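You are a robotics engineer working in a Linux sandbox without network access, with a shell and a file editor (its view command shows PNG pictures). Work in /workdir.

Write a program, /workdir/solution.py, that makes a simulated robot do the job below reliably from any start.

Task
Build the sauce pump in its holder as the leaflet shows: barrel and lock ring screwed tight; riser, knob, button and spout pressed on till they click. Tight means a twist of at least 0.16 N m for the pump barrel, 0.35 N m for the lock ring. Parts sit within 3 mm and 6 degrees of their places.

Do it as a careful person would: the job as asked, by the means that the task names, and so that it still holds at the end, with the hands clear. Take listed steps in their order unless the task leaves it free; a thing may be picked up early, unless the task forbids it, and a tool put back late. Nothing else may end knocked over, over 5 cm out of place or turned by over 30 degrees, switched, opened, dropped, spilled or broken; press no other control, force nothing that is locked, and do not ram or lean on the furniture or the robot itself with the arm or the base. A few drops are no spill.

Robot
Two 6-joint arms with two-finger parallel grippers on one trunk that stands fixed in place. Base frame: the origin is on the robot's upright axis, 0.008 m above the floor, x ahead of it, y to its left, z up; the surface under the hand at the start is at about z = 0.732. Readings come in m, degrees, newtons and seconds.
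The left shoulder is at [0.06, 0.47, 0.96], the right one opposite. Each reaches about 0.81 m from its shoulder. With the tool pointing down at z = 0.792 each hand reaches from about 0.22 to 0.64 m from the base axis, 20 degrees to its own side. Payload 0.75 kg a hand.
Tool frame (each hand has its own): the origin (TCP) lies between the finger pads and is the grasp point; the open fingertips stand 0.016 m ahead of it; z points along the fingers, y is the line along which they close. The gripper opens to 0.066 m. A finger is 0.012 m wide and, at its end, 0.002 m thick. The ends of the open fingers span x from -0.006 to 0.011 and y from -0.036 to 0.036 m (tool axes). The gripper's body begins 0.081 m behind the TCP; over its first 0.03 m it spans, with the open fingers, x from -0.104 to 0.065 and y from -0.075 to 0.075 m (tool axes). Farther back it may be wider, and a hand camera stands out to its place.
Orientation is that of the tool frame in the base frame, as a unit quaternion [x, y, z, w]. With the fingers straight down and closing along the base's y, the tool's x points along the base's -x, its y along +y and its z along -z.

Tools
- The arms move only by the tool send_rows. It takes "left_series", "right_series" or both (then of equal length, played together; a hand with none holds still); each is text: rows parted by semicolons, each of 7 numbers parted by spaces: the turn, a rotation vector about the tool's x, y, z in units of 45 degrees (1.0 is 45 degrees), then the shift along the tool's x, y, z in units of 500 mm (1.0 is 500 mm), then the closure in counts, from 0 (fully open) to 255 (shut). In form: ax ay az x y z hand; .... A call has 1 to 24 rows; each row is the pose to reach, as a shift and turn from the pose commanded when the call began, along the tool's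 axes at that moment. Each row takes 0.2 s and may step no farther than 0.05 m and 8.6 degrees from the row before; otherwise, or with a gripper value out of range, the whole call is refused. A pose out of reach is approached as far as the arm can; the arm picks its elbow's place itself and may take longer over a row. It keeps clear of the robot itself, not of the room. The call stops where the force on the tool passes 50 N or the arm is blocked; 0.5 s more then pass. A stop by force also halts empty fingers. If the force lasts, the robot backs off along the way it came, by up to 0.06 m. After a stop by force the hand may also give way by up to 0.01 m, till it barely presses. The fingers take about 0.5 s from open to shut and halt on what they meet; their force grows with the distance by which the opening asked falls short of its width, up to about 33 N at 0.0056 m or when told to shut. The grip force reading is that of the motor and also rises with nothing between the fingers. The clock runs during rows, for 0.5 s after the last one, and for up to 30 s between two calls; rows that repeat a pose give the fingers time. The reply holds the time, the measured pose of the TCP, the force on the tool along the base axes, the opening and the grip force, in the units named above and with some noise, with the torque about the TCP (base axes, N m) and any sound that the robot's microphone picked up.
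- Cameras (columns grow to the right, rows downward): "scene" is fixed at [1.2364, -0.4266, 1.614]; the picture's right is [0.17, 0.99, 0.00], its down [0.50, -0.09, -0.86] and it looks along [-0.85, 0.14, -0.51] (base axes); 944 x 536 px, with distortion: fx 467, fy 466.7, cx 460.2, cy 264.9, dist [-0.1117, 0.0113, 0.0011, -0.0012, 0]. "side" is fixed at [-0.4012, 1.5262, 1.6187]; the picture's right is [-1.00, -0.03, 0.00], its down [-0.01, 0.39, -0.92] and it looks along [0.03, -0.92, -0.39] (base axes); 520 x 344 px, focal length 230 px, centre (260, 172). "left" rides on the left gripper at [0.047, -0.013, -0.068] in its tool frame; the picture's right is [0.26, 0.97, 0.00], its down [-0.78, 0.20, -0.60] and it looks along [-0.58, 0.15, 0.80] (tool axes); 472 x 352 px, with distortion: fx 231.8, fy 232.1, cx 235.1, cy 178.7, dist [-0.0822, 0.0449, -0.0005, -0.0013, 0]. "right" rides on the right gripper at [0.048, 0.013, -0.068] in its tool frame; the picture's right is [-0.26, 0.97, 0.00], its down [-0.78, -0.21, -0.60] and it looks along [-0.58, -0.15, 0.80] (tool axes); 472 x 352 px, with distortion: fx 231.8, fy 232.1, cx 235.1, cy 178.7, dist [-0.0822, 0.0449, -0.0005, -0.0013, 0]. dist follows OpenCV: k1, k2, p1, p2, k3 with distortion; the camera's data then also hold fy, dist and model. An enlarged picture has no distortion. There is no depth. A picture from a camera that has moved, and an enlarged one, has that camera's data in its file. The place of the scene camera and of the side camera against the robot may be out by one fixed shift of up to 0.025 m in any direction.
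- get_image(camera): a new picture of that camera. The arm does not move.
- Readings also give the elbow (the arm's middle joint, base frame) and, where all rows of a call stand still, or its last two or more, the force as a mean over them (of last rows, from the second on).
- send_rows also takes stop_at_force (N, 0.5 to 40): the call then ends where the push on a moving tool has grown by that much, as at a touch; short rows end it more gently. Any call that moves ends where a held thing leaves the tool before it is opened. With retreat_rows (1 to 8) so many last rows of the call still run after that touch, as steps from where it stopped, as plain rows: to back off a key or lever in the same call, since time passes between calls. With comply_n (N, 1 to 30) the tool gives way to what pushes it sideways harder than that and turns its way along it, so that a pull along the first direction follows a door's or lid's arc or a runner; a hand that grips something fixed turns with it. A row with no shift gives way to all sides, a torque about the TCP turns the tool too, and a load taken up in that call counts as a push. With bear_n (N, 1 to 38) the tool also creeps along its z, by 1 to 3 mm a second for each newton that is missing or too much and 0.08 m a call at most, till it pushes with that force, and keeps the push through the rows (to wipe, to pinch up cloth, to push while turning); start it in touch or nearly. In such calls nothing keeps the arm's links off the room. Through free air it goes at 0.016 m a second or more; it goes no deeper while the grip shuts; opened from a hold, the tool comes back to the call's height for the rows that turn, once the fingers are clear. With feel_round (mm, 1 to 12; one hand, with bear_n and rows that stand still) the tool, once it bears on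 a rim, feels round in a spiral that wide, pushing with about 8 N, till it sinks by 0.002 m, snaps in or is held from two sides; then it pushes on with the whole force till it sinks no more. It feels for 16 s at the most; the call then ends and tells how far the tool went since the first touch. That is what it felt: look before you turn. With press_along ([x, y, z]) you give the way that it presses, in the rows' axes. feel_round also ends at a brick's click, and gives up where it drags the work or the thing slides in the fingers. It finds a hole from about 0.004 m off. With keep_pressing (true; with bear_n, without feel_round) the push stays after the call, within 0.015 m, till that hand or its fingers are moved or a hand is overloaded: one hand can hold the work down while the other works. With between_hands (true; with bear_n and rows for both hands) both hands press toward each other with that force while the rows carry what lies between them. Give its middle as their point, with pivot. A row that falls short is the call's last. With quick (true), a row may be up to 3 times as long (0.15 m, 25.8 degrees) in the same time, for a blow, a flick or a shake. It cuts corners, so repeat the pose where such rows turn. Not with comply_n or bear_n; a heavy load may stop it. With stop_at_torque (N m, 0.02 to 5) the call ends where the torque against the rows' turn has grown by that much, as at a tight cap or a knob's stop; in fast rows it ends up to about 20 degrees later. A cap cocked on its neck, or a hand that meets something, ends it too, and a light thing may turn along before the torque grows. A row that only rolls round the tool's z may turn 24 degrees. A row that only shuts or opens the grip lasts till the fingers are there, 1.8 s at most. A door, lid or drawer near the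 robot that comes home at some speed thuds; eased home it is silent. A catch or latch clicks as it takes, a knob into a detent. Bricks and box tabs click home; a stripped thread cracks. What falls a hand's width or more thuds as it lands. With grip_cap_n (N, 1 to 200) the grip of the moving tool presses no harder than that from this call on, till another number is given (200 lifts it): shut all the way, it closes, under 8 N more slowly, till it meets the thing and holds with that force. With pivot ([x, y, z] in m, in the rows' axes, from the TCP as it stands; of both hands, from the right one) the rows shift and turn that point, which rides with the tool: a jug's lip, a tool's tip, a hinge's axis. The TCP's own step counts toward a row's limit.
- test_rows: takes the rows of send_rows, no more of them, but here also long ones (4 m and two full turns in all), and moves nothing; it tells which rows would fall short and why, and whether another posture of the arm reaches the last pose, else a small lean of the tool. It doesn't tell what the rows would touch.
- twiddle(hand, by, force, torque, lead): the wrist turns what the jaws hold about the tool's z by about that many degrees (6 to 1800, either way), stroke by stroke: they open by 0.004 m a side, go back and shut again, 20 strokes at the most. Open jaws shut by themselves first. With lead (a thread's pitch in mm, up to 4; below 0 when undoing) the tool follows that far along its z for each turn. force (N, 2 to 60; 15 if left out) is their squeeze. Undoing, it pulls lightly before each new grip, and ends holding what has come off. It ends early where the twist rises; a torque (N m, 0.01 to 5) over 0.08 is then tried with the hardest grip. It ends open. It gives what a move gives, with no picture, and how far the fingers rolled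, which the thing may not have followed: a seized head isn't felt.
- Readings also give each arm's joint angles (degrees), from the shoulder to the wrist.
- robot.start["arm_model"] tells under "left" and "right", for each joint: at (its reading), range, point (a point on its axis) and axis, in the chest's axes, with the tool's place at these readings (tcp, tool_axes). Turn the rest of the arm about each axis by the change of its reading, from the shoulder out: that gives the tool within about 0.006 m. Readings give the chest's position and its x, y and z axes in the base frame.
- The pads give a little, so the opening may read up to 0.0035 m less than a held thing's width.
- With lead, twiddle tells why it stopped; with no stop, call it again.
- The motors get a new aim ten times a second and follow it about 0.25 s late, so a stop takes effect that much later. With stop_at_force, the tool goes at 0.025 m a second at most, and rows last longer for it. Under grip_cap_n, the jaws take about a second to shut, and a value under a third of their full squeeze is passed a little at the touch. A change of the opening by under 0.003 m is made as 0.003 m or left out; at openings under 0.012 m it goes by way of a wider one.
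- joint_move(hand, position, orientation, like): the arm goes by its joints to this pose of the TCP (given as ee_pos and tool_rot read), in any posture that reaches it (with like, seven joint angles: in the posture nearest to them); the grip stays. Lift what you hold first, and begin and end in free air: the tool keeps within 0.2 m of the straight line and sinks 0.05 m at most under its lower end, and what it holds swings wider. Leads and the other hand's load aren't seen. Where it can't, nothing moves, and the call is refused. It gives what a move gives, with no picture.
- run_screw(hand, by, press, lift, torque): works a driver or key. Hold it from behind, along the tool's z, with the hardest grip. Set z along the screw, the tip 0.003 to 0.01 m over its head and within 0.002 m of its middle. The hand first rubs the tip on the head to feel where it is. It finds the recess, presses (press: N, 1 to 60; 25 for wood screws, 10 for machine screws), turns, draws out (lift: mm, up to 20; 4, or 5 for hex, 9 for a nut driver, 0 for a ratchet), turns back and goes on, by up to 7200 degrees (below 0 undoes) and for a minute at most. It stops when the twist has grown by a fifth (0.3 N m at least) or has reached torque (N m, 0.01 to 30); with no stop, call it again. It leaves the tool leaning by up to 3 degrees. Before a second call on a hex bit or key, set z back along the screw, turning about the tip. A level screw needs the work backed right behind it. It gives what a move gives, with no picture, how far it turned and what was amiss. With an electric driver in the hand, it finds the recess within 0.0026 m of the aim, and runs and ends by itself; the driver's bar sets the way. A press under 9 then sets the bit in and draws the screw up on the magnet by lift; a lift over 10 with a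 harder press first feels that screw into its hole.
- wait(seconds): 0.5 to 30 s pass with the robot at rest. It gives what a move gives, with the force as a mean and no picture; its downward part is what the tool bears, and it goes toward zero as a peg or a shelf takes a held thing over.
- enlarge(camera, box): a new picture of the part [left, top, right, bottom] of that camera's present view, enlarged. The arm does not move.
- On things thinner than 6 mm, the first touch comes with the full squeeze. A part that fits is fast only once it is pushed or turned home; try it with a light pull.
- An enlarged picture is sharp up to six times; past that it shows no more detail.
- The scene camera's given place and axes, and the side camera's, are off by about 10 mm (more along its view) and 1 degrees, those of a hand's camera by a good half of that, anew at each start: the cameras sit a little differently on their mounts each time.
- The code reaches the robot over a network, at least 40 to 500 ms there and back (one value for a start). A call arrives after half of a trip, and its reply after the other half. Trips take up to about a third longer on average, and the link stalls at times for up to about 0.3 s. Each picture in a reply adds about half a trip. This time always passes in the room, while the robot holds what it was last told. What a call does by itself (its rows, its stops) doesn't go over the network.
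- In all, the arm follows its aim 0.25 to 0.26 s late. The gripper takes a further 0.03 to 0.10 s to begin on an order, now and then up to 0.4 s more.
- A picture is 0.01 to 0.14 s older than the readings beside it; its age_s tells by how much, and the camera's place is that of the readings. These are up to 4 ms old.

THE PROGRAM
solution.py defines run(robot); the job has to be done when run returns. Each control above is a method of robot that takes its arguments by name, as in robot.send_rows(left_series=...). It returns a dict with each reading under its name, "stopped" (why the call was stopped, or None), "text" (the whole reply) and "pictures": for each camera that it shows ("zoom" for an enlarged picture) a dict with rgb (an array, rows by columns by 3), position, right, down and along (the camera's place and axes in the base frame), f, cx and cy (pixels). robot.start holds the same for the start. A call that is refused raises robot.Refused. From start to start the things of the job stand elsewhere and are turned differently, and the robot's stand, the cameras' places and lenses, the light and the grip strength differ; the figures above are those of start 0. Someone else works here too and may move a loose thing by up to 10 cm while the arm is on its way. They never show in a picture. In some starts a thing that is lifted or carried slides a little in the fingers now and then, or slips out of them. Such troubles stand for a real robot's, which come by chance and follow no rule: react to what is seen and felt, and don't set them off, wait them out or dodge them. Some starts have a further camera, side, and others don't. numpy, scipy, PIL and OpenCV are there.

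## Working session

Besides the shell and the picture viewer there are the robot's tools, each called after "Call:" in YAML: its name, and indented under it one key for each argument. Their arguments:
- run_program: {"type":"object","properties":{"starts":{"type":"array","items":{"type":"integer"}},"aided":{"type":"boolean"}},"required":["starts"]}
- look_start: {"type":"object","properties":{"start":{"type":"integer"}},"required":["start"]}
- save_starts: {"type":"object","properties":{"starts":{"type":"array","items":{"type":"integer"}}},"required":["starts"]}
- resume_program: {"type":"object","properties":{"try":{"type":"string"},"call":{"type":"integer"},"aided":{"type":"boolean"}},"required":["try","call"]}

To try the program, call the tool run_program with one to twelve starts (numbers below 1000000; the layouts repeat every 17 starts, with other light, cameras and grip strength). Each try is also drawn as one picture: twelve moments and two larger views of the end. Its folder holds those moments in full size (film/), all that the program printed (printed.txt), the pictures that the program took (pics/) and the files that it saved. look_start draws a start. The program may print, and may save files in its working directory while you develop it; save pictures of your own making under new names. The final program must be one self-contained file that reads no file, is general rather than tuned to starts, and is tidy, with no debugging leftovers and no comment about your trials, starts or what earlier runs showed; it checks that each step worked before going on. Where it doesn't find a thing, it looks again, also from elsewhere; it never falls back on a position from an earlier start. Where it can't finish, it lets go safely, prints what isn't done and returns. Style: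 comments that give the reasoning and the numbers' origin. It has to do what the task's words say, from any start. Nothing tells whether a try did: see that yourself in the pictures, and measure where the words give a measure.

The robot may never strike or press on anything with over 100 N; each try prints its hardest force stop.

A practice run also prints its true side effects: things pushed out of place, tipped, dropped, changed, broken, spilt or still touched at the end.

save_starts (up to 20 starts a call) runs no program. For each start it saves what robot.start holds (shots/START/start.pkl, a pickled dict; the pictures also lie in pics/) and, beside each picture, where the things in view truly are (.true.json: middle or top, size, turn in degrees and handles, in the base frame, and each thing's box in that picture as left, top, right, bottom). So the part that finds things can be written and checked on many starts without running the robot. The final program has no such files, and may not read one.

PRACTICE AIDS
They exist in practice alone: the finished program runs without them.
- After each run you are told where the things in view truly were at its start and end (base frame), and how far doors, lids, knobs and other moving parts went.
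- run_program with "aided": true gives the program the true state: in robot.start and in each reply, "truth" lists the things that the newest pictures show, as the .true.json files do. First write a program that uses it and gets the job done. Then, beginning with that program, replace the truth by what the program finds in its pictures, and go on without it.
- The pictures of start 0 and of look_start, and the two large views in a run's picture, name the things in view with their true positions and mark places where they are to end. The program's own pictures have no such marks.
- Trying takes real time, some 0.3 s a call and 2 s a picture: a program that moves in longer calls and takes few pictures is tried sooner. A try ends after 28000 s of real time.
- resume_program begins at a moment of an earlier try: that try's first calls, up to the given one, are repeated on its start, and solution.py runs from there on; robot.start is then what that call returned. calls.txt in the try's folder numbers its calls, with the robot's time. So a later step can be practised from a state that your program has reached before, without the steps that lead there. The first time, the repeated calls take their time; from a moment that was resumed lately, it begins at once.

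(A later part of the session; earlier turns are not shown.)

```bash
cd /workdir && cat src/h_fit.py src/i_find.py
```

```text
# ---------------------------------------------------------------- fitting shapes to pictures

def edge_field(rgb, blur=0.7):
    """Per pixel the colour gradient as a vector of doubled angle, so that both senses of an edge count alike."""
    # The root evens out the contrast on black and on white parts.
    shades = cv2.GaussianBlur(np.sqrt(rgb.astype(np.float32) + 4), (0, 0), blur)
    gx, gy = (cv2.Sobel(shades, cv2.CV_32F, dx, 1 - dx, scale=1 / 8) for dx in (1, 0))
    field = np.dstack([(gx * gx - gy * gy).sum(-1), (2 * gx * gy).sum(-1)])
    return field / np.sqrt(np.hypot(field[..., :1], field[..., 1:]) + 1e-9)


def sample(image, pixels):
    """Values of an image at an array of rows by columns by 2 pixels."""
    return cv2.remap(image, pixels.astype(np.float32), None, cv2.INTER_LINEAR)


class Sighting:
    """The lines of a shape that one view should show, and how their pixels move when the shape moves."""

    def __init__(self, view, shape, place, moves, hiders):
        self.view = view
        eye = apply(inverse(place), view.eye)
        self.pixel = length(eye - shape.middle) / view.focal[0]
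        points, tangents = shape.lines(eye, max(shape.radius / 25, 2.5 * self.pixel))
        keep = np.nonzero(view.contains(view.project(apply(place, points)), 4))[0]
        for other, its_place in [(shape, place), *view.hiders, *hiders]:
            back = inverse(its_place)
            keep = keep[~other.hides(apply(back @ place, points[keep]), apply(back, view.eye))]
        self.points, self.tangents = points[keep], tangents[keep]
        self.follow(place, moves)

    def follow(self, place, moves):
        view, points = self.view, apply(place, self.points)
        self.pixels = view.project(points)
        ahead = unit(view.project(points + 0.1 * MM * self.tangents @ place[:3, :3].T) - self.pixels)
        self.across = np.c_[-ahead[:, 1], ahead[:, 0]]
        self.doubled = np.c_[self.across[:, 0] ** 2 - self.across[:, 1] ** 2, 2 * self.across.prod(1)]
        self.slopes = np.stack([view.project(apply(move, points)) - self.pixels for move in moves], -1) * 100

    def support(self, changes, blur):
        """For each change of pose, how well the lines then lie on edges, give or take blur (metres)."""
        field = self.view.edges
        strength = np.hypot(field[..., :1], field[..., 1:])
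        field = cv2.GaussianBlur(field / (strength + 0.3), (0, 0), max(blur / self.pixel, 0.5))
        every = slice(None, None, len(self.points) // 150 + 1)
        pixels = self.pixels[every] + np.einsum("pak,ck->cpa", self.slopes[every], changes)
        return (sample(field, pixels) * self.doubled[every]).sum(-1).mean(-1)

    def edges_near(self, reach):
        """Edges met across each line within reach (pixels): their offsets and how sure each is (0 to 1)."""
        offsets = np.arange(-reach - 3, reach + 3.1, 0.75)
        field = sample(self.view.edges, self.pixels[:, None] + offsets[:, None] * self.across[:, None])
        along = (field * self.doubled[:, None]).sum(-1)
        strength = np.maximum(along - 1.2 * np.sqrt(np.maximum((field ** 2).sum(-1) - along ** 2, 0)), 0)
        before, here, after = strength[:, :-2], strength[:, 1:-1], strength[:, 2:]
        # Sharpening leaves weak echoes beside each strong edge.
        strongest = cv2.dilate(here, np.ones((1, 9)))
        sure = (here > before) * (here >= after) * here ** 2 / (here ** 2 + 0.15 * strongest ** 2 + 0.012)
        shift = 0.375 * (after - before) / np.maximum(2 * here - before - after, 1e-6)
        return offsets[1:-1] + np.clip(shift, -0.4, 0.4), sure


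def fit(shape, place, views, spread, frame=None, hiders=(), search=True):
    """The pose near place that best lays the shape's lines on the views' edges, and the share of lines met.

    spread says how far off place may be along (mm) and about (degrees) the axes of frame.
    """
    frame = pose(position=apply(place, shape.middle)) if frame is None else frame
    spread = np.r_[np.array(spread[:3]) * MM, np.radians(spread[3:])]

    def moved(change):
        return frame @ pose(rot(change[3:] * spread[3:]), change[:3] * spread[:3]) @ inverse(frame)

    def look(change):
        seen = [Sighting(view, shape, moved(change) @ place, moves, hiders) for view in views]
        return [sighting for sighting in seen if len(sighting.points) >= 8]

    moves, change = [moved(0.01 * step) for step in np.eye(6)], np.zeros(6)
    sightings = look(change)
    if not sightings:
        return place, 0.0
    width = max(spread[:3].max(), spread[3:].max() * shape.radius)
    if search:
        # Random poses, drawn ever closer round the best ones so far.
        chance, best = np.random.default_rng(0), np.zeros((1, 6))
        for scale in (1, 0.4, 0.16):
            changes = best[chance.integers(len(best), size=1200)] + scale * chance.normal(size=(1200, 6))
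            support = sum(sighting.support(changes, 0.2 * scale * width) for sighting in sightings)
            best = changes[np.argsort(-support * np.exp(-0.01 * (changes ** 2).sum(1)))[:8]]
        change, width = best[0], 0.25 * width
        sightings = look(change) or sightings
    # The cameras' places are known to a millimetre only, so each view but the last may shift by about that much.
    state = np.r_[change, np.zeros(2 * len(sightings))]
    for tolerance in (width, width / 2, width / 4, 0, 0, 0, 0):
        information, pull, met = np.eye(len(state)), -state, []
        for k, sighting in enumerate(sightings):
            own, play = np.r_[:6, 6 + 2 * k, 7 + 2 * k], (sighting is not sightings[-1]) * 0.7 * MM / sighting.pixel
            sighting.follow(moved(state[:6]) @ place, moves)
            sighting.pixels += play * state[own[6:]]
            # The shapes are measured to about 0.2 mm.
            sigma = max(max(tolerance, 0.25 * MM) / sighting.pixel, 0.9)
            offsets, sure = sighting.edges_near(3 * sigma)
            chances = sure * np.exp(-0.5 * (offsets / sigma) ** 2)
            total = chances.sum(1)
            slopes = np.c_[np.einsum("pak,pa->pk", sighting.slopes, sighting.across), play * sighting.across]
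            # Neighbouring points err alike, so a view counts as 40 measurements at the most.
            weight = min(1, 40 / len(total)) / sigma ** 2 / (total + 0.15)
            information[np.ix_(own, own)] += slopes.T @ (slopes * (weight * total)[:, None])
            pull[own] += slopes.T @ (weight * (chances * offsets).sum(1))
            met.append(chances.max(1))
        state = state + 1.2 * np.linalg.solve(information, pull)
    return moved(state[:6]) @ place, float(np.concatenate(met).mean())


# ---------------------------------------------------------------- finding things

def ramp(values, start, end):
    return np.clip((values - start) / (end - start), 0, 1)


def tint(colours, name, neutral):
    """How much a colour is of that name (0 to 1).

    Colours are logarithms of the ratio to the bare table's, so that grey things show the cast given as neutral.
    """
    light, cast = colours.mean(-1), colours[..., ::2] - colours[..., 1:2]
    if neutral is None:
        return np.ones_like(light)
    red, blue = np.moveaxis(cast - neutral, -1, 0)
    plain = ramp(np.hypot(red, blue) - length(neutral), 0.3, 0.1)
    grey = ramp((cast @ neutral + 0.001) / (neutral @ neutral + 0.002), 0.1, 0.6)
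    return {"green": lambda: ramp(red + blue, -0.2, -0.45) * ramp(red, -0.02, -0.15),
            "yellow": lambda: ramp(cast[..., 1], 0, -0.15) * ramp(blue, -0.2, -0.35) * ramp(np.abs(red - 0.1), 0.35, 0.2),
            "red": lambda: ramp(red, 0.35, 0.55),
            "blue": lambda: ramp(blue - red, 0.2, 0.4),
            "black": lambda: ramp(light, -0.15, -0.45) * plain,
            "white": lambda: ramp(light, -0.1, 0.2) * grey * plain,
            "steel": lambda: (0.25 + 0.75 * grey) * plain}[name]()


def seen_from_above(kind, rest, ceiling):
    """What shows from above: points and directions of the level lines, points of the faces and points just beside."""
    shape, back, chance = kind.shape, inverse(rest), np.random.default_rng(0)
    eyes = apply(back, [rot_z(way) @ rot_y(slant) @ UP for way, slant in ((0, 0), (40, 50), (130, 65), (220, 80), (310, 35))])
    # Glints on a steel tube run like its outlines as seen from the side.
    shiny = kind.colour == "steel" and abs(rest[2, 2]) < 0.5
    points, tangents = (np.vstack(column) for column in
                        zip(*[shape.lines(eye, shape.radius / 40) for eye in eyes[:5 if shiny else 1]]))
    shown = ~shape.hides(points, eyes[0])
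    points, tangents = apply(rest, points[shown]), tangents[shown] @ rest[:3, :3].T
    keep = chance.permutation(np.nonzero((points[:, 2] < ceiling) & (np.abs(tangents[:, 2]) < (0.1 if shiny else 0.9)))[0])[:150]
    corners = apply(rest, shape.points)
    columns = np.repeat(chance.uniform(corners.min(0) - 14 * MM, corners.max(0) + 14 * MM, (1500, 1, 3)), 58, axis=1)
    columns[..., 2] = np.linspace(ceiling, 1 * MM, 58)
    depths = shape.depth(apply(back, columns))
    faces = columns[np.arange(len(columns)), (depths < 0).argmax(1)][depths.min(1) < 0]
    # The holder is known by its black wall, not by its plate.
    faces = faces[faces[:, 2] > 10 * MM] if shape is HOLDER.shape else faces
    beside = columns[np.arange(len(columns)), depths.argmin(1)][np.abs(depths.min(1) - 10 * MM) < 4 * MM]
    return points[keep], np.arctan2(tangents[keep, 1], tangents[keep, 0]), faces[:48], beside[:48]


class Chart:
    """The table seen from above, merged from many views.

    Each view is laid on a stack of level planes. A thing's level edges fall together only on the plane at their own
    height, where they add up, while shadows, glints and edges at other heights blur away.
    """
    CELL, LAYER, LAYERS = 1.5 * MM, 4 * MM, 15
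    CEILING = (LAYERS - 1) * LAYER

    def __init__(self, views, table, low, high):
        self.views, self.table, self.low = views, table, np.array(low)
        size = 8 * np.ceil((np.array(high) - low) / self.CELL / 8).astype(int)
        self.edges = np.zeros((self.LAYERS, *size, 2), np.float32)
        self.colours = np.zeros((self.LAYERS, *size, 3), np.float32)
        self.seen = np.zeros((self.LAYERS, *size), np.float32)
        coarse = self.low + (np.stack(np.indices(size // 8), -1) * 8 + 3.5) * self.CELL
        for view in views:
            self.add(view, coarse)
        self.edges /= self.seen[..., None] + 0.3
        self.colours /= self.seen[..., None] + 1e-6
        self.colours = self.colours.astype(np.float16)
        self.sharp = self.edges.view(np.complex64)[..., 0]
        self.soft = np.empty_like(self.sharp)
        for layer, soft in zip(self.edges, self.soft):
            soft[:] = cv2.GaussianBlur(layer, (0, 0), 2.2).view(np.complex64)[..., 0]
            layer[:] = cv2.GaussianBlur(layer, (0, 0), 0.6)
        self.open = (self.seen[2] > 0.1).astype(np.float32)
        del self.seen

    def add(self, view, coarse):
        clear = view.clear().astype(np.float32)
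        picture = np.dstack([view.rgb.astype(np.float32), clear])
        for layer in range(self.LAYERS):
            grid = np.dstack([coarse, np.full(coarse.shape[:2], self.table + layer * self.LAYER)])
            pixels, away = view.project(grid), np.linalg.norm(grid - view.eye, axis=-1)
            # Steep, near views show a thing most as it looks from above.
            weight = np.clip(((view.eye[2] - grid[..., 2]) / away - 0.6) / 0.3, 0, 1) * np.minimum(0.3 / away, 1) ** 2
            rows, columns = np.nonzero(weight * view.contains(pixels, -10))
            if not len(rows):
                continue
            part = np.s_[rows.min():rows.max() + 1, columns.min():columns.max() + 1]
            cells = layer, *[slice(8 * span.start, 8 * span.stop) for span in part]
            pixels, weight = (cv2.resize(a[part].astype(np.float32), None, fx=8, fy=8) for a in (pixels, weight))
            flat = sample(picture, pixels)
            weight *= cv2.erode(flat[..., 3], np.ones((5, 5)), borderValue=0)
            if layer == 0:
                bare = np.median(flat[::4, ::4, :3][weight[::4, ::4] > 0], axis=0) if weight[::4, ::4].any() else None
            if bare is None:
                return
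            field = edge_field(flat[..., :3])
            self.edges[cells] += field * (weight / (np.hypot(field[..., 0], field[..., 1]) + 0.35))[..., None]
            self.colours[cells] += np.log((flat[..., :3] + 8) / (bare + 8)) * weight[..., None]
            self.seen[cells] += weight

    def best_views(self, point, count=4):
        """The views that show a point nearest and steepest, the best one last."""
        showing = [view for view in self.views if view.contains(view.project(point), 15) and not any(
            shape.hides(apply(inverse(place), [point]), apply(inverse(place), view.eye)) for shape, place in view.hiders)]
        return sorted(showing, key=lambda view: (view.eye[2] - point[2]) / length(view.eye - point) ** 2)[-count:]

    def cells(self, points):
        """Steps through the flattened stack that make up these offsets."""
        rows, columns = self.open.shape
        steps = np.round(points / [self.CELL, self.CELL, self.LAYER]).astype(int)
        return (steps[..., 2] * rows + steps[..., 0]) * columns + steps[..., 1]

    def erase(self, kind, place):
        """Take a known thing out, so that it passes for nothing else. What may lie on it still shows."""
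        corners = (apply(place, kind.shape.points)[:, :2] - self.low) / self.CELL
        mask = cv2.fillConvexPoly(np.zeros(self.open.shape, np.uint8),
                                  cv2.convexHull(corners[:, ::-1].round().astype(np.int32)), 1)
        rows, columns = np.nonzero(cv2.dilate(mask, cv2.getStructuringElement(cv2.MORPH_ELLIPSE, (7, 7))))
        carries = kind in CARRIERS
        self.open[rows, columns] = np.minimum(self.open[rows, columns], 0.6 * carries)
        if carries:
            lines = apply(place, kind.shape.lines(apply(inverse(place), place[:3, 3] + UP), self.CELL)[0])
            # On a plane above or below it, an edge is smeared by about a third of the difference in height.
            tree = cKDTree((lines - np.r_[self.low, self.table]) * [1, 1, 0.15])
            for layer in range(self.LAYERS):
                spots = np.c_[rows * self.CELL, columns * self.CELL, np.full(len(rows), 0.15 * layer * self.LAYER)]
                near = tree.query(spots, distance_upper_bound=5 * MM)[0]
                self.sharp[layer, rows, columns] *= near > 3 * MM
                self.soft[layer, rows, columns] *= near > 4.5 * MM

    def cast_of(self, kind, place):
        """The cast that a white or steel thing shows."""
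        rest = shifted(place, -np.r_[place[:2, 3], self.table])
        faces = seen_from_above(kind, rest, self.CEILING)[2] + np.r_[place[:2, 3] - self.low, 0]
        colour = np.median(self.colours.reshape(-1, 3).take(self.cells(faces), axis=0, mode="clip"), axis=0)
        return (colour[::2] - colour[1]).astype(np.float32)

    def match(self, edges, tints, pattern, spots, yaw, share=1):
        """How well a pattern, turned by yaw, fits at each of these spots (offsets from the chart's corner)."""
        points, angles, faces, beside = (column[:int(share * len(column)) + 1] for column in pattern)
        lines, inner, outer = (field.take(self.cells(spots)[:, None] + self.cells(marks @ rot_z(yaw).T), mode="clip")
                               for field, marks in ((edges, points), (tints, faces), (tints, beside)))
        lines = (lines @ np.exp(2j * (angles + np.radians(yaw))).astype(np.complex64)).real / len(angles)
        return (lines + 0.1) * (inner.mean(1) - 0.6 * outer.mean(1)).clip(0)

    def guesses(self, kind, rests, allowed, neutral, most=12):
        """The best poses for a kind, with their scores. allowed(points) tells where its middle may be."""
        tints = np.array([np.minimum(tint(layer.astype(np.float32), kind.colour, neutral), self.open)
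                          for layer in self.colours], np.float32)
        grid = np.argwhere(self.open[::4, ::4]) * 4 * self.CELL
        grid = np.c_[grid, np.zeros(len(grid))]
        corner = np.r_[self.low, self.table]
        grid = grid[allowed(corner + grid)]
        near = (np.argwhere(np.ones((7, 7, 3))) - [3, 3, 0]) * [self.CELL, self.CELL, self.LAYER]
        found = []
        for rest in rests if len(grid) else ():
            pattern = seen_from_above(kind, rest, self.CEILING)
            turns = kind.symmetry == "none" or abs(rest[2, 2]) < 0.99
            step = min(12, np.degrees(9 * MM / kind.shape.radius))
            yaws = np.arange(0, 360, step) if turns else [0]
            scores = np.array([self.match(self.soft, tints, pattern, grid, yaw, 0.33) for yaw in yaws])
            for _ in range(4 * most):
                i, j = np.unravel_index(scores.argmax(), scores.shape)
                if scores[i, j] <= 0:
                    break
                scores[np.ix_(np.abs(wrap(np.array(yaws) - yaws[i])) < 2.5 * step,
                              np.abs(grid - grid[j]).max(1) < 0.4 * kind.shape.radius + 4 * MM)] = 0
                fine = yaws[i] + step * np.array([-0.5, -0.25, 0, 0.25, 0.5] if turns else [0])
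                close = np.array([self.match(self.sharp, tints, pattern, grid[j] + near, yaw) for yaw in fine])
                # Most things lie on the table itself rather than on the board or on the holder's plate.
                close *= 1 - 15 * near[:, 2]
                a, b = np.unravel_index(close.argmax(), close.shape)
                found.append((close[a, b], pose(rot_z(fine[a]), corner + grid[j] + near[b]) @ rest))
        best = []
        for score, place in sorted(found, key=lambda entry: -entry[0]):
            if all(kind.apart(place, other) > 0.3 * kind.shape.radius + 4 * MM for _, other in best):
                best.append((score, place))
        return best[:most]

    def sparkles(self, neutral, allowed, most=8):
        """Guesses for a ball on the open table. Its outline hardly shows, but it is a small spot of high contrast."""
        colours = self.colours[2].astype(np.float32)
        contrast = np.linalg.norm(colours - cv2.GaussianBlur(colours, (0, 0), 2.5), axis=-1)
        radii = np.hypot(*np.mgrid[-12:13, -12:13]) * self.CELL
        disc, around = (mask / mask.sum() for mask in (radii <= 8 * MM, np.abs(radii - 15 * MM) <= 3 * MM))
        scores = (cv2.filter2D(contrast, -1, disc - 2 * around) * (self.open == 1)
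                  * cv2.filter2D(tint(colours, "steel", neutral), -1, disc))
        cells = np.argwhere((scores == cv2.dilate(scores, np.ones((11, 11)))) & (scores > 0))
        spots = np.c_[self.low + cells * self.CELL, np.full(len(cells), self.table)]
        found = [(2 * scores[tuple(cell)], pose(position=spot)) for cell, spot in zip(cells, spots) if allowed(spot[None])]
        return sorted(found, key=lambda entry: -entry[0])[:most]
```

```bash
cd /workdir && cat src/j_bench.py src/k_search.py src/l_plan.py
```

```text
# ---------------------------------------------------------------- moving about and looking

SAFE = 20 * MM  # kept from all things on the way; the arm cuts corners by up to 15 mm
FLOOR = 40 * MM  # a further height kept on the way: together they clear a lying barrel that someone has moved


class Thing:
    def __init__(self, kind, place):
        self.kind, self.shape, self.place, self.views = kind, kind.shape, kind.like(place), []

    @property
    def middle(self):
        return apply(self.place, self.shape.middle)

    @property
    def skin(self):
        return apply(self.place, self.shape.skin)


def strain(q):
    """A cost for postures near the joints' limits, where the arm is least exact and has no room to correct."""
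    _, _, elbow, forearm, wrist, roll = np.moveaxis(np.abs(np.degrees(q)), -1, 0)
    excess = [(50 - elbow) / 18, (forearm - 60) / 35, (35 - wrist) / 15, (wrist - 103) / 14, (roll - 150) / 18]
    return (np.maximum(excess, 0) ** 2).sum(0)


def hand_clearance(points, gap):
    """Least distances of the fingers and of the gripper's body from points in tool axes."""
    folded = np.stack([points[..., 0], np.abs(points[..., 1]) - gap / 2, points[..., 2]], -1)
    return FINGERS[1].depth(folded).min(-1, initial=1), HAND_BODY.depth(points).min(-1, initial=1)


def hand_corners(gap):
    return np.vstack([apply(place, shape.points) for shape, place in fingers_at(np.eye(4), gap)])


class Bench:
    """The arms and what is known to lie on the table. One arm works at a time while the other is parked."""

    def __init__(self, robot):
        self.arms = [Arm(robot, "left"), Arm(robot, "right")]
        self.table, self.neutral, self.things, self.working = 0.738, None, [], None
        self.held, self.grip, self.width = None, None, None

    def obstacles(self, *but):
        return np.vstack([np.zeros((0, 3))] + [thing.skin for thing in self.things if thing not in (self.held, *but)])

    def hiders(self, *but):
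        return [(thing.shape, thing.place) for thing in self.things if thing not in but]

    def clearance(self, arm, q, points, floor=FLOOR):
        """The least distance of an arm and its load from these points and from the level floor above the table."""
        tool, joints, _ = arm.chain(q)
        local = apply(inverse(tool), points)
        local = local[np.linalg.norm(local + [0, 0, 0.06], axis=1) < 0.26]
        corners = np.vstack([hand_corners(arm.gap), HAND_BODY.points])
        forearm = joints[3] - joints[2]
        high = points[points[:, 2] > joints[3, 2] - 0.1] - joints[2]
        high -= np.outer(np.clip(high @ forearm / FOREARM ** 2, 0, 1), forearm)
        gaps = [*hand_clearance(local, arm.gap), np.linalg.norm(high, axis=1).min(initial=1) - 45 * MM]
        if self.held and arm is self.working:
            shape = self.held.shape
            corners = np.vstack([corners, apply(self.grip, shape.skin)])
            local = apply(inverse(self.grip), local)
            gaps.append(shape.depth(local[np.linalg.norm(local - shape.middle, axis=1) < shape.radius + SAFE]).min(initial=1))
        return min(*gaps, (corners @ tool[2, :3]).min() + tool[2, 3] - self.table - floor)

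    def raised(self, arm, q, height):
        """The same posture with the tool at least this high, drawn toward the shoulder if the reach needs it."""
        tool = arm.forward(q)
        if tool[2, 3] >= self.table + height:
            return q
        inward = unit((arm.shoulder - tool[:3, 3]) * [1, 1, 0])
        choices, fine = arm.solve([shifted(tool, (self.table + height - tool[2, 3]) * UP + pull * inward)
                                   for pull in np.arange(0, 0.1, 0.01)])
        fine &= np.abs(choices - q).max(1) < 1.5
        return choices[fine.argmax()] if fine.any() else q - [0, (self.table + height - tool[2, 3]) / 0.5, 0, 0, 0, 0]

    def travel(self, arm, goal):
        """Go to a posture by the lowest way that is free."""
        if self.working not in (None, arm):
            self.travel(self.working, PARKED)
        self.working, points = arm, self.obstacles()
        ends = [(self.clearance(arm, q, points) - 3 * MM, arm.forward(q)[:3, 3]) for q in (arm.q, goal)]
        for height in (0, 0.08, 0.11, 0.14, 0.18, 0.22, 0.27, 0.33, 0.4):
            corners = [arm.q, self.raised(arm, arm.q, height), self.raised(arm, goal, height), goal]
            path = np.vstack([arm.arc(a, b, 0.03) for a, b in zip(corners, corners[1:])])
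            # Near its ends the way may be as tight as they are.
            if all(self.clearance(arm, q, points) >= min(SAFE, *[room + 0.25 * length(arm.forward(q)[:3, 3] - end)
                                                                 for room, end in ends]) for q in path):
                break
        else:
            raise Trouble("there is no free way for the arm")
        if arm.follow(path):
            raise Trouble("the arm met something on its way")

    def viewpoint(self, arms, thing, slant):
        """An arm and a posture from which a thing shows at about this slant, from a side not seen yet."""
        middle, points, choices = thing.middle, self.obstacles(), []
        back = max(2.6 * thing.shape.radius - 0.1, 0)
        # Where the thing is to stand in tool axes: ahead of the fingers, or on the side that the camera faces.
        stances = np.array([(0.005, 0, 0.1), (0.005, 0, 0.15), (-0.05, 0, 0.08), (-0.1, 0, 0.06), (-0.08, 0, 0.15)])
        stances += back * unit(stances - [0.047, 0, -0.068])
        for arm in arms:
            outward = bearing(middle - arm.shoulder)
            turns = [tool_pose((0, 0, 0), outward + side, lean, roll - side) for roll in range(-150, 151, 30)
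                     for side, lean in ((0, 0), (0, 20), (0, 40), (0, 55), (60, 30), (-60, 30), (180, 20))]
            tools = np.array([shifted(turn, middle - turn[:3, :3] @ stance) for turn in turns for stance in stances])
            q, fine = arm.solve(tools)
            sights = (tools @ arm.mount)[:, :3, 3] - middle
            cost = (strain(q) + np.abs(q - arm.q).max(1) / 3 + 1.5 * (arm is not self.working)
                    + 15 * np.linalg.norm(sights, axis=1) + np.abs(np.degrees(np.arccos(unit(sights)[:, 2])) - slant) / 10)
            for view in thing.views[-3:]:
                cost += 5 * np.exp(7 * (unit(sights) @ unit(view.eye - middle) - 1))
            choices += [(cost[k], arm, q[k], middle + sights[k]) for k in np.nonzero(fine)[0]]
        best, marks = (np.inf, None, None), thing.skin[::len(thing.skin) // 20 + 1]
        for cost, arm, q, eye in sorted(choices, key=lambda choice: choice[0]):
            if cost >= best[0]:
                break
            if self.clearance(arm, q, points) > SAFE:
                hidden = [shape.hides(apply(inverse(place), marks), apply(inverse(place), eye))
                          for shape, place in self.hiders(thing)]
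                best = min(best, (cost + 6 * np.any(hidden, axis=0).mean(), arm, q), key=lambda choice: choice[0])
        if best[1] is None:
            raise Trouble(f"no camera gets a view of the {thing.kind.name}")
        return best[1:]

    def snap(self, arm, thing, margin=8 * MM):
        """A close-up of a thing from where the arm stands."""
        around = margin * np.vstack([np.eye(3), -np.eye(3)])
        thing.views.append(arm.close_up((thing.skin[::5, None] + around).reshape(-1, 3)))

    def look(self, thing, slant, margin=8 * MM):
        arm, q = self.viewpoint([self.working] if self.held else self.arms, thing, slant)
        self.travel(arm, q)
        self.snap(arm, thing, margin)

    def measure(self, thing, spread, count=2):
        """Fit a thing to its newest close-ups. Returns the share of its lines that were met."""
        place, share = fit(thing.shape, thing.place, thing.views[-count:], spread, hiders=self.hiders(thing))
        thing.place = thing.kind.like(place, thing.place)
        return share


# ---------------------------------------------------------------- taking stock

TABLE_AREA = (0.18, -0.75), (0.86, 0.72)  # all that the arms reach
# Close-ups meet 40 to 75 % of a thing's lines where it is, and a quarter at the most where it is not.
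FOUND = 0.3


def sunk(bench, kind, place, *but):
    """How deep a thing would be in the table or in the things known."""
    points = apply(place, kind.shape.skin[::3])
    depths = [shape.depth(apply(inverse(its_place), points)).min() for shape, its_place in bench.hiders(*but)
              if length(apply(its_place, shape.middle) - points.mean(0)) < shape.radius + kind.shape.radius]
    return -min([points[:, 2].min() - bench.table, *depths])


def suspects(bench, kind, chart, rests, carrier):
    """Rated poses where a thing of this kind may lie, on a carrier or (with None) anywhere."""
    outline_of_carrier = carrier and cKDTree(carrier.skin[:, :2])

    def allowed(points):
        return outline_of_carrier.query(points[:, :2])[0] < 10 * MM if carrier else np.ones(len(points), bool)

    guesses = chart.guesses(kind, rests, allowed, bench.neutral, 8)
    if kind is BALL and not carrier:
        guesses = guesses[:4] + chart.sparkles(bench.neutral, allowed)
    rated = []
    for score, place in guesses:
        if score < 0.4 * guesses[0][0]:
            continue
        views = carrier and carrier.views or chart.best_views(apply(place, kind.shape.middle))
        # What lies on a carrier may lean on its rim.
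        place, share = fit(kind.shape, place, views, (4, 4, 4, 6, 6, 6) if carrier else (4, 4, 2, 2, 2, 6),
                           hiders=[(carrier.shape, carrier.place)] if carrier else [])
        rated.append(((share + 0.5 * score) * ramp(sunk(bench, kind, place), 12 * MM, 5 * MM), place))
    return rated


def examine(bench, kind, places):
    """Take two close-ups where these poses lie, and return the thing if one of them proves true."""
    thing = Thing(kind, places[0])
    try:
        for slant in (15, 40):
            bench.look(thing, slant, 15 * MM)
    except Trouble:
        return None
    if kind.symmetry != "ball" and abs(thing.place[2, 2]) < 0.7:
        # A lying thing is easily taken end for end, and may have rolled.
        places += [turned(thing.place, rot_z(180), thing.middle)]
        places += [places[0] @ pose(rot_z(roll)) for roll in (-14, 14, 28, -28) if kind.symmetry == "none"]
    hiders = bench.hiders()
    fits = [fit(kind.shape, place, thing.views, (5, 5, 3, 4, 4, 6), hiders=hiders) for place in places]
    thing.place = kind.like(max(fits, key=lambda entry: entry[1])[0])
    share = bench.measure(thing, (1.5, 1.5, 1.5, 2, 2, 2))
    log("examined", kind.name, thing.middle.round(3), round(share, 2), round(sunk(bench, kind, thing.place) / MM, 1))
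    return thing if share > FOUND and sunk(bench, kind, thing.place) < 4.5 * MM else None


def hunt(bench, kind, chart, rests):
    """A thing of this kind that the chart shows besides those known, or None."""
    rated = suspects(bench, kind, chart, rests, None)
    rating, place = max(rated, key=lambda entry: entry[0], default=(0, None))
    if kind in (LEAFLET, DISH):
        return Thing(kind, place) if rating > 0.35 else None
    if rating > 0.7 and kind not in (HOLDER, BOARD):
        return Thing(kind, place)
    for carrier in bench.things:
        if carrier.kind in CARRIERS and kind not in (HOLDER, BOARD) and rating < 0.45:
            rated += suspects(bench, kind, chart, rests, carrier)
    places = [place for rating, place in sorted(rated, key=lambda entry: -entry[0]) if rating > 0.15]
    for _ in range(6):
        if not places:
            break
        site = [length(apply(place, kind.shape.middle) - apply(places[0], kind.shape.middle)) < 0.6 * kind.shape.radius + 4 * MM
                for place in places]
        thing = examine(bench, kind, [place for place, here in zip(places, site) if here][:5])
        if thing:
            return thing
        places = [place for place, here in zip(places, site) if not here]
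    return None


def sweep(bench):
    """Pictures of the whole table."""
    views = []
    for arm in bench.arms:
        for q in SURVEY:
            bench.travel(arm, q)
            views.append(arm.picture())
    return views


def take_stock(bench):
    """Calibrate, then find the things; the plainest first, so that they no longer pass for the harder ones."""
    for arm in bench.arms:
        arm.follow(arm.arc(arm.q, PARKED))
    views = sweep(bench)
    bench.table, miss = calibrate(bench.arms, views, bench.table)
    log("calibrated", round(bench.table, 4), round(miss / MM, 2))
    chart = Chart(views, bench.table, *TABLE_AREA)
    # The tall things come before any that need a close look, which brings the hand low.
    for kind in (LID, LEAFLET, PISTON, DISH, BLOCK, HOLDER, BOARD, GUIDE, BUTTON, RING, LOCK_RING, KNOB, SPRING,
                 BARREL, RISER, SPOUT, BALL):
        for _ in range(kind.count):
            thing = hunt(bench, kind, chart, kind.usual_rests())
            log("stock", kind.name, thing and thing.middle.round(3))
            if thing:
                bench.things.append(thing)
                chart.erase(kind, thing.place)
                if kind is LID:
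                    bench.neutral = chart.cast_of(kind, thing.place)


def chart_around(bench, point):
    """A chart of the table within 16 cm of a point, from new pictures."""
    views = []
    for offset in ((0, 0), (0.07, 0.07), (0.07, -0.07), (-0.07, -0.07), (-0.07, 0.07)):
        spot = Thing(LID, pose(position=[*(point[:2] + offset), bench.table]))
        try:
            arm, q = bench.viewpoint(bench.arms, spot, 10)
        except Trouble:
            continue
        bench.travel(arm, q)
        views.append(arm.picture())
    return Chart(views, bench.table, point[:2] - 0.16, point[:2] + 0.16)


def find_again(bench, kind, point=None):
    """Look for a thing that is missing, however it lies: round the point where it was last, then everywhere."""
    for everywhere in (False, True) if point is not None else (True,):
        chart = Chart(sweep(bench), bench.table, *TABLE_AREA) if everywhere else chart_around(bench, point)
        for other in bench.things:
            chart.erase(other.kind, other.place)
        for rests in (kind.usual_rests(), kind.rests):
            thing = hunt(bench, kind, chart, rests)
            if thing:
                bench.things.append(thing)
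                return thing
    raise Trouble(f"the {kind.name} is nowhere to be seen")


# ---------------------------------------------------------------- planning holds
# A part may have to change hands, or to be stood up, on its way to the pump. It is then put down on a free spot of
# the table and taken anew. The cheapest chain of such holds is found by a search.

PAD_X, TIP_Z = 2.5 * MM, 16 * MM  # the middle of a pad's width, and the fingertips, in tool axes
OPENING = 12 * MM  # how much wider than a part the fingers go round it
SPINS = range(0, 360, 15)


class Pinch:
    """Where the fingers take a part: a point between them, its width there and how far the tips reach beyond it."""

    def __init__(self, point, width, bite, cost=0.0, spins=SPINS):
        self.point, self.width, self.bite = np.array(point) * MM, width * MM, bite * MM
        self.cost, self.spins = cost, spins


PINCHES = {
    BLOCK: [Pinch((0, 0, 26), 55.8, 9, 0, (0, 180)), Pinch((0, 0, 17), 55.8, 9, 1, (0, 180))],
    BALL: [Pinch((0, 0, 8), 16, 6), Pinch((0, 0, 8), 16, 3.5, 1.5)],
    BARREL: [Pinch((0, 0, 81), 53.4, 10), Pinch((0, 0, 46), 43, 10, 0.3)],
    RISER: [Pinch((0, 0, 101), 17.8, 7.5), Pinch((0, 0, 52), 23.8, 8, 0.3)],
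    SPRING: [Pinch((0, 0, 37), 34, 8), Pinch((0, 0, 22), 34, 8, 1)],
    PISTON: [Pinch((0, 0, 86), 9, 12), Pinch((0, 0, 45), 9, 5, 1)],
    GUIDE: [Pinch((0, 0, 20), 22, 5), Pinch((0, 0, 12), 41.8, 6, 1.5)],
    LID: [Pinch((22 + 73.3 * np.cos(a), 73.3 * np.sin(a), 10), 2.9, 6.5, 0, (np.degrees(a) + 90, np.degrees(a) - 90))
          for a in np.radians(SPINS)],
    LOCK_RING: [Pinch((0, 0, 11), 56.4, 6)],
    RING: [Pinch((0, 0, 6), 24, 4), Pinch((0, 0, 7.5), 24, 3, 0.7)],
    KNOB: [Pinch((0, 0, 19), 42, 9)],
    BUTTON: [Pinch((0, 0, 10.5), 25.8, 4), Pinch((0, 0, 11.5), 25.8, 2.5, 0.7)],
    SPOUT: [Pinch((0, 0, 20), 27, 9, 0, (0, 180)), Pinch((0, 0, 9), 27, 6, 0.5)]}


@cache
def symmetries(kind):
    """Turns that leave a part as it is."""
    pitches = range(-60, 61, 10) if kind.symmetry == "ball" else [0]
    return np.array([turned(np.eye(4), rot_z(spin) @ rot_y(pitch), kind.shape.middle)
                     for spin in ([0] if kind.symmetry == "none" else SPINS) for pitch in pitches])


@cache
def grips(kind):
    """Poses of the tool in a part's frame, less those that symmetry gives, each with its width and cost."""
    found = []
    for pinch in PINCHES[kind]:
        for spin in pinch.spins if kind.symmetry == "none" else [0]:
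            for pitch in [0] if kind.symmetry == "ball" else range(-180, 180, 10):
                tool = tool_pose(pinch.point, spin, pitch) @ pose(position=[-PAD_X, 0, pinch.bite - TIP_Z])
                points = apply(inverse(tool), kind.shape.skin)
                shut, body = hand_clearance(points, pinch.width)
                wide = hand_clearance(points, min(pinch.width + OPENING, FULL_GAP))[0]
                if shut > -0.6 * MM and wide > 0.5 * MM and body > 10 * MM:
                    found.append((tool, pinch.width, pinch.cost))
    return [np.array(column) for column in zip(*found)]


class Stop:
    """A pose that a part can be left in. A part comes down to it from lift above."""

    def __init__(self, place, cost=0.0, lift=0.03, opening=OPENING):
        self.place, self.cost, self.lift, self.opening = place, cost, lift, opening


def holds_at(bench, kind, stop, tools, widths, arms):
    """The holds that the arms reach on a part there, as (cost, arm, number of the grip, pose of the tool)."""
    tools = stop.place @ symmetries(kind)[:, None] @ tools
    numbers = np.broadcast_to(np.arange(len(widths)), tools.shape[:2])
    lean, skew = np.degrees(np.arccos(-tools[..., 2, 2].clip(-1, 1))), np.degrees(np.arcsin(tools[..., 2, 1].clip(-1, 1)))
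    tips = (tools[..., 2, :3] @ hand_corners(0).T).min(-1) - np.abs(tools[..., 2, 1]) * (widths + OPENING) / 2
    body = (tools[..., 2, :3] @ HAND_BODY.points.T).min(-1) - 12 * MM
    keep = (lean < 66) & (np.abs(skew) < 25) & (np.minimum(tips, body) + tools[..., 2, 3] > bench.table - 1 * MM)
    tools, numbers, cost = tools[keep], numbers[keep], (lean[keep] / 35) ** 2 + (skew[keep] / 12) ** 2
    lifted, drawn = tools.copy(), tools @ pose(position=[0, 0, -0.04])
    lifted[:, 2, 3] += stop.lift
    found = []
    for arm in arms:
        q, fine = arm.solve(np.array([tools, lifted, drawn]))
        total = cost + strain(q).max(0)
        found += [(total[k], arm, numbers[k], tools[k]) for k in np.nonzero(fine.all(0))[0]]
    return found


def crowding(points, tool, gap):
    """A cost for things near the open hand, there and on its way in and out; None if they are too near."""
    points = points[np.linalg.norm(points - tool[:3, 3] + 0.06 * tool[:3, 2], axis=1) < 0.2]
    poses = [tool, tool @ pose(position=[0, 0, -0.015]), tool @ pose(position=[0, 0, -0.04]), shifted(tool, 0.03 * UP)]
    fingers, body = hand_clearance(np.array([apply(inverse(each), points) for each in poses]), min(gap, FULL_GAP))
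    room = min(fingers.min(), body.min() - 8 * MM)
    return None if room < 0.3 * MM else 2 * ramp(room, 8 * MM, 0) ** 2


def free_stops(bench, thing):
    """Poses on free spots of the table, well within reach and away from the holder."""
    spots = np.array([(x, y) for x in np.arange(0.27, 0.62, 0.015) for y in np.arange(-0.42, 0.43, 0.015)])
    room = cKDTree(bench.obstacles(thing)[:, :2]).query(spots)[0]
    # The table's front edge is at x = 0.24 at the most, and the pump's lid will overhang the holder.
    holder = next(other for other in bench.things if other.kind is HOLDER)
    room = np.min([room, spots[:, 0] - 0.21, np.linalg.norm(spots - holder.middle[:2], axis=1) - 0.095], axis=0)
    stops = []
    for rest in thing.kind.rests:
        spare = room - np.linalg.norm(apply(rest, thing.shape.points)[:, :2], axis=1).max()
        merit = np.where(spare > 12 * MM, np.minimum(spare, 0.06) - 0.05 * np.abs(spots[:, 1]) - 0.1 * spots[:, 0], -1)
        turns = thing.kind.symmetry == "none" or abs(rest[2, 2]) < 0.99
        for _ in range(8):
            k = merit.argmax()
            if merit[k] == -1:
                break
            merit[np.linalg.norm(spots - spots[k], axis=1) < 0.07] = -1
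            # Each further hold is a risk, and what lies on its side may roll.
            cost = 3 + 2 * ramp(spare[k], 0.05, 0) + 1.5 * (rest[2, 2] < 0.99)
            stops += [Stop(pose(rot_z(yaw), [*spots[k], bench.table]) @ rest, cost) for yaw in (range(0, 360, 30) if turns else [0])]
    return stops


def cheapest_chain(bench, thing, goals, stopovers):
    """Dijkstra's search from the part as it is to one of the goals. Returns the cost and the first hold.

    Nodes are stops, and pairs of an arm and a grip. Holds are tested for crowding only once they are the cheapest.
    """
    kind, points = thing.kind, bench.obstacles(thing)
    tools, widths, costs = grips(kind)
    queue, order, links = [], count(), {}

    def offer(cost, node, first, test):
        heappush(queue, (cost, next(order), node, first, test))

    for stop in [*goals, *stopovers]:
        for cost, arm, number, tool in holds_at(bench, kind, stop, tools, widths, bench.arms):
            links.setdefault((arm, number), []).append((cost + stop.cost, stop, tool, widths[number] + stop.opening))
            links.setdefault(stop, []).append((cost + costs[number], (arm, number), tool, widths[number] + OPENING))
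    if bench.held:
        arm, width = bench.working, bench.width
        for stop in [*goals, *stopovers]:
            for cost, _, _, tool in holds_at(bench, kind, stop, inverse(bench.grip)[None], np.array([width]), [arm]):
                offer(cost + stop.cost, stop, (stop, arm, tool, width), (tool, width + stop.opening))
    else:
        for cost, arm, number, tool in holds_at(bench, kind, Stop(thing.place), tools, widths, bench.arms):
            offer(cost + costs[number], (arm, number), (None, arm, tool, widths[number]), (tool, widths[number] + OPENING))
    done = set()
    while queue:
        cost, _, node, first, test = heappop(queue)
        if node in done:
            continue
        if test:
            extra = crowding(points, *test)
            if extra is not None:
                offer(cost + extra, node, first, None)
        elif node in goals:
            return cost, first
        else:
            done.add(node)
            for more, onward, tool, width in links.get(node, ()):
                offer(cost + more, onward, first, (tool, width))
    return np.inf, None


def next_hold(bench, thing, goals):
    """What to do next to bring a part to one of the goals: (stop to put it, or None to take it; arm; tool; width)."""
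    cost, first = cheapest_chain(bench, thing, goals, [])
    if cost > 4:
        cost, first = cheapest_chain(bench, thing, goals, free_stops(bench, thing))
    log("plan", thing.kind.name, round(cost, 1))
    if first is None:
        raise Trouble(f"the hands find no way to bring the {thing.kind.name} there")
    return first
```

```bash
cd /workdir && cat dev/prelude.py dev/hx.py; tail -12 dev/exp_d.py; cat dev/build.py; cat runs/028_start17/log.txt | grep -v settle | tail -32
```

```text
import sys,time,pickle,glob
sys.path.insert(0,'/workdir/dev')
import rec
from rec import Rec
np.set_printoptions(linewidth=200,suppress=True,precision=2)
def _log(*a):
    with open('log.txt','a') as f: print(f'[{REC.calls}]',*a,file=f)
builtins.LOG=_log
def begin(robot,state=None):
    global REC
    REC=Rec(robot)
    if state is None: return Bench(REC)
    S=rec.load_state(glob.glob('/workdir/runs/'+state)[0],globals(),REC); REC.calls=S['calls']; REC.truth=S['truth']
    for a in S['b'].arms:
        if not hasattr(a,'doubt'): a.doubt,a.stickiness=np.full(6,8.),np.ones(6)
    return S['b']
def checkpoint(b,name='state'):
    for t in b.things:
        t.views=t.views[-4:]
        for v in t.views: v.__dict__.pop('edges',None)
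    rec.save_state(dict(b=b,truth=REC.truth,calls=REC.calls),name+'.pkl',globals()); log('checkpoint',name)
def true(name): return [(x['centre'],x['yaw'],x['tilt'],x['foot_top_z']) for x in REC.latest if name in x['name']]
def one(b,k,n=0): return [t for t in b.things if t.kind is k][n]
def fmt(P): return f'{P[:3,3]*1e3} {np.degrees(rotvec(P[:3,:3]))}'
def miss(a,T): return f'{(a.tool[:3,3]-T[:3,3])*1e3} {np.degrees(rotvec(a.tool[:3,:3]@T[:3,:3].T))}'
def extra(a): return ' | '.join(l for l in a.reply['text'].split('\n') if not l.startswith(('left_','right_','chest','time_s','head')) and 'joints allow' not in l)
def show(b,a,name): 
    import cv2; cv2.imwrite(name+'.png',a.picture().rgb[...,::-1])
def in_hand(b,spread=(1.5,2,1.5,3,3,3)):
    a,th=b.working,b.held; th.place=a.tool@b.grip; th.views=[]; b.snap(a,th); v=th.views[-1]
    P,sh=fit(th.shape,v.tool@b.grip,[v],spread,frame=v.tool,hiders=b.hiders(th)); P=th.kind.like(P,v.tool@b.grip); g=inverse(v.tool)@P; log(' in hand',round(sh,2),fmt(g@inverse(b.grip)),a.gap); b.grip=g; th.place=a.tool@g
def pick(b,th,a,T,w):
    rel=inverse(th.place)@T; a.want_gap(w+OPENING)
    b.travel(a,a.solve(T@pose(position=[0,0,-.06]))[0]); a.move(T@pose(position=[0,0,-.04]),.008)
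    P=th.place; b.snap(a,th); sh=b.measure(th,(3,3,1.5,1,1,3)); log(' hover',round(sh,2),fmt(inverse(P)@th.place))
    T=th.place@rel; a.settle(T,T[:3,2],1.6*MM)
    b.grip=inverse(a.tool)@th.place; b.grip[1,3]-=(inverse(a.tool)@T)[1,3]; a.set_gap(0); log(' gap',a.gap,round(w,4),a.reply[a.name+'_grip_force'],miss(a,T))
    b.held,b.width=th,w
    s=a.move(shifted(a.tool,.04*UP),.012); in_hand(b)
def release(b,place,opening=OPENING):
    a,th=b.working,b.held; a.set_gap(b.width+opening); th.place,th.views,b.held=place,[],None; log(' released',extra(a))
    a.move(a.tool@pose(position=[0,0,-.04]),.01); b.snap(a,th); sh=b.measure(th,(2,2,3,2,2,2)); log(' after',round(sh,2),fmt(inverse(place)@th.place),'foot',round((th.place[2,3]-b.table)*1e3,1),true(th.kind.name),extra(a))
def bring(b,th,goal):
    for _ in range(8):
        stop,a,T,w=next_hold(b,th,[goal]); log('hold',a.name,'lean',round(angle_between(T[:3,2],-UP)),T[:3,3],'pick' if stop is None else 'goal' if stop is goal else 'put',np.degrees(a.solve(T)[0]).round())
        if stop is goal: return a,T
        if stop is None: pick(b,th,a,T,w)
        else:
            b.travel(a,a.solve(shifted(T,.03*UP))[0]); a.move(shifted(T,.01*UP),.008); a.move(shifted(T,-.001*UP),.004); log(' put',miss(a,T)); release(b,T@b.grip)
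def offer(b,th,sup,x,seat,mouth,opening=OPENING):
    """hover over the mouth; x, seat, mouth in the support's frame"""
    def at(z): return pose(one(b,HOLDER).place[:3,:3],apply(sup.place,[x*MM,0,mouth*MM])+(z-mouth)*MM*UP)
    a,T=bring(b,th,Stop(at(seat),0,(mouth-seat+25)*MM,opening)); rel=inverse(at(seat))@T@b.grip
    b.travel(a,a.solve(shifted(T,(mouth-seat+25)*MM*UP))[0]); a.move(shifted(T,(mouth-seat+12)*MM*UP),.006); in_hand(b,(.7,.7,.7,2,2,2))
    P=sup.place; b.snap(a,sup); sh=b.measure(sup,(1.5,1.5,1,.5,.5,1),2); log(' support',round(sh,2),fmt(inverse(P)@sup.place))
    T=at(mouth+4)@rel@inverse(b.grip); a.settle(T,-UP,.8*MM,b.grip[:3,3])
    return a,at(seat)@rel
def where(b,P):
    a=b.working; return f'{fmt(inverse(P)@a.tool@b.grip)} F {a.force} M {a.reply[a.name+"_moment"]} gap {a.gap} t {REC.now} {extra(a)}'
def sink(b,P,lowest=0,force=0,step=4):
    a=b.working
    def h(): return ((a.tool@b.grip)[2,3]-P[2,3])/MM
    o=''
    for k in range(40):
        z=h(); t=max(z-step,lowest-2); s=a.bear([shifted(P,(z+(t-z)*u)*MM*UP)@inverse(b.grip) for u in(.4,.7,.85,.94,.98,1)],b.grip[:3,3],force)
        d=(inverse(P)@a.tool@b.grip)[:3,3]*1e3; o+=f' ({d[0]:.1f} {d[1]:.1f} {d[2]:.1f} F{a.force[2]:.0f}){extra(a)}'
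        if s or z-h()<.8 and (a.force[2]>4 or t==lowest-2): break
    log(' sink',o,true(b.held.kind.name)); return h()
def click(b,P):
    a=b.working
    for F in(8,14,20,26,32,38):
        z=(a.tool@b.grip)[2,3]-P[2,3]; a.bear([shifted(P,(z-MM)*UP)@inverse(b.grip)]*3,b.grip[:3,3],F); log(' press',F,where(b,P),true(b.held.kind.name))
        if 'click' in a.reply['text']: break
def let_go(b,opening=OPENING):
    a=b.working; a.bear([a.tool]*2,np.zeros(3),0); release(b,a.tool@b.grip,opening)
        if 'click' in a.reply['text']: break
def let_go(b,opening=OPENING):
    a=b.working; a.bear([a.tool]*2,np.zeros(3),0); release(b,a.tool@b.grip,opening)
def run(robot):
    b=begin(robot,'027_start17/seated.pkl'); H=one(b,HOLDER); B=one(b,BLOCK); th=C=one(b,BARREL); a=b.working; O=np.zeros(3)
    for t in(.3,.5,.6): a.bear([a.tool@pose(rot_z(.5))]*3,O,15,t)
    a.bear([a.tool]*2,O,0); a.set_gap(.066); a.move(shifted(a.tool,.06*UP)); C.place=shifted(C.place,-.004*UP); C.views=[]; b.snap(a,C); b.look(C,50); log(b.measure(C,(2,2,2,1,1,1)),fmt(inverse(H.place)@C.place))
    b.snap(b.working,B); log(b.measure(B,(1,1,1,.5,.5,2),1),fmt(inverse(H.place)@B.place))
    a,P=offer(b,one(b,RISER),B,66,18,34); sink(b,P); click(b,P); let_go(b); checkpoint(b,'riser')
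    a,P=offer(b,one(b,SPRING),C,0,74,101,.006); sink(b,P,2); let_go(b,.006); show(b,a,'spring'); checkpoint(b,'spring'); b.things.remove(one(b,SPRING))
    a,P=offer(b,one(b,PISTON),C,0,40,101); sink(b,P); let_go(b); checkpoint(b,'piston')
    a,P=offer(b,one(b,GUIDE),one(b,PISTON),0,40,106); checkpoint(b,'guide0'); sink(b,P); let_go(b); checkpoint(b,'guide')
"""python3 dev/build.py [main file]: concatenates src/*.py (and an experiment's main) into solution.py and dev/sol.py"""
import sys,glob
src=''.join(open(f).read() for f in sorted(glob.glob('/workdir/src/*.py')))
src+='\n\nimport builtins\ndef log(*a): getattr(builtins,"LOG",print)(*a)\n'
open('/workdir/dev/sol.py','w').write(src)
if len(sys.argv)>1:
    src+=open('/workdir/dev/prelude.py').read()+open(sys.argv[1]).read()
open('/workdir/solution.py','w').write(src)
[285]  support 0.42 [-2.18 -0.99  0.17] [-0.22  0.47  0.  ]
[291]  sink  (-0.4 -2.2 34.2 F12) [([0.472, 0.057, 0.881], 123.0, 5, [0.856, 0.906])]
[293]  released 
[295]  after 0.45 [-1.22 -2.98 -4.64] [-2.2  -1.21  0.  ] foot 128.8 [([0.47, 0.058, 0.781], 156.0, 0, [0.759, 0.804])] 
[296] checkpoint spring
[296] plan piston 0.6
[296] hold left lean 20 [ 0.4  -0.05  0.82] pick [ 59.  53.  54. -10.  56.  28.]
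[299]  hover 0.59 [ 0.99 -0.28 -2.11] [0.26 0.21 0.  ]
[302]  gap 0.0078 0.009 33.2 [ 1.24 -0.65  1.18] [-0.34 -0.19 -0.08]
[304]  in hand 0.59 [-0.09  0.33  0.11] [ 0.65  0.36 -0.24] 0.0078
[304] plan piston 0.3
[304] hold left lean 20 [0.47 0.06 0.89] goal [ 40.  40.  64.  16.  62. -53.]
[307]  in hand 0.5 [ 0.1  -0.26  0.06] [-0.35 -0.04  0.13] 0.0078
[308]  support 0.33 [-0.66 -0.16  0.27] [0.13 0.21 0.  ]
[327]  sink  (-1.2 1.0 60.0 F-1) (0.6 0.2 56.6 F1) (0.2 0.1 53.2 F-2) (-0.6 -1.3 47.1 F-2) (-0.0 -0.7 42.9 F2) (-0.5 -0.4 36.8 F-2) (-0.3 0.1 33.3 F3) (0.2 -0.4 30.2 F2) (-0.1 -0.3 25.2 F2) (0.7 0.4 23.5 F2) (-0.1 0.1 20.3 F2) (-0.2 0.2 15.0 F2) (-0.4 -0.4 10.0 F0) (-0.1 -0.4 6.8 F3) (1.1 0.1 4.4 F9) (2.5 -0.1 4.4 F6) [([0.47, 0.058, 0.857], -117.0, 0, [0.804, 0.91])]
[329]  released 
[331]  after 0.49 [ 1.36 -0.38 -0.61] [-0.17  0.34  0.  ] foot 69.8 [([0.47, 0.058, 0.857], -117.0, 0, [0.804, 0.91])] 
[331] checkpoint piston
[331] plan rod guide 2.3
[331] hold left lean 10 [0.36 0.15 0.75] pick [43. 38. 96. 11. 51. 53.]
[334]  hover 0.69 [-0.28 -0.09 -0.7 ] [ 0.01 -0.27 -0.  ]
[336]  gap 0.0398 0.0418 33.4 [-1.04 -1.58 -0.78] [ 0.19  0.13 -0.11]
[338]  in hand 0.63 [-0.26  0.2  -0.6 ] [0.03 0.34 0.01] 0.0398
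[338] plan rod guide 1.2
[338] hold left lean 10 [0.47 0.06 0.86] goal [ 43.  46.  56.   5.  70. 150.]
[341]  in hand 0.67 [ 0.05 -0.01  0.05] [ 0.21 -0.29  0.03] 0.0398
[342]  support 0.52 [-3.18 -0.18  0.63] [-0.    0.63 -0.  ]
[344] checkpoint guide0
[351]  sink  (-1.2 0.8 65.4 F2) (0.8 1.0 62.6 F2) (0.2 0.5 58.8 F-0) (0.1 0.5 54.2 F2) (-0.4 0.8 49.2 F0) (1.4 1.6 46.0 F11) (1.0 1.2 46.0 F7) [([0.471, 0.057, 0.902], -92.0, 0, [0.89, 0.914])]
[353]  released 
[355]  after 0.68 [-0.86 -0.48 -0.23] [-0.39 -0.1  -0.  ] foot 156.3 [([0.471, 0.057, 0.902], -92.0, 1, [0.889, 0.914])] 
[355] checkpoint guide
```

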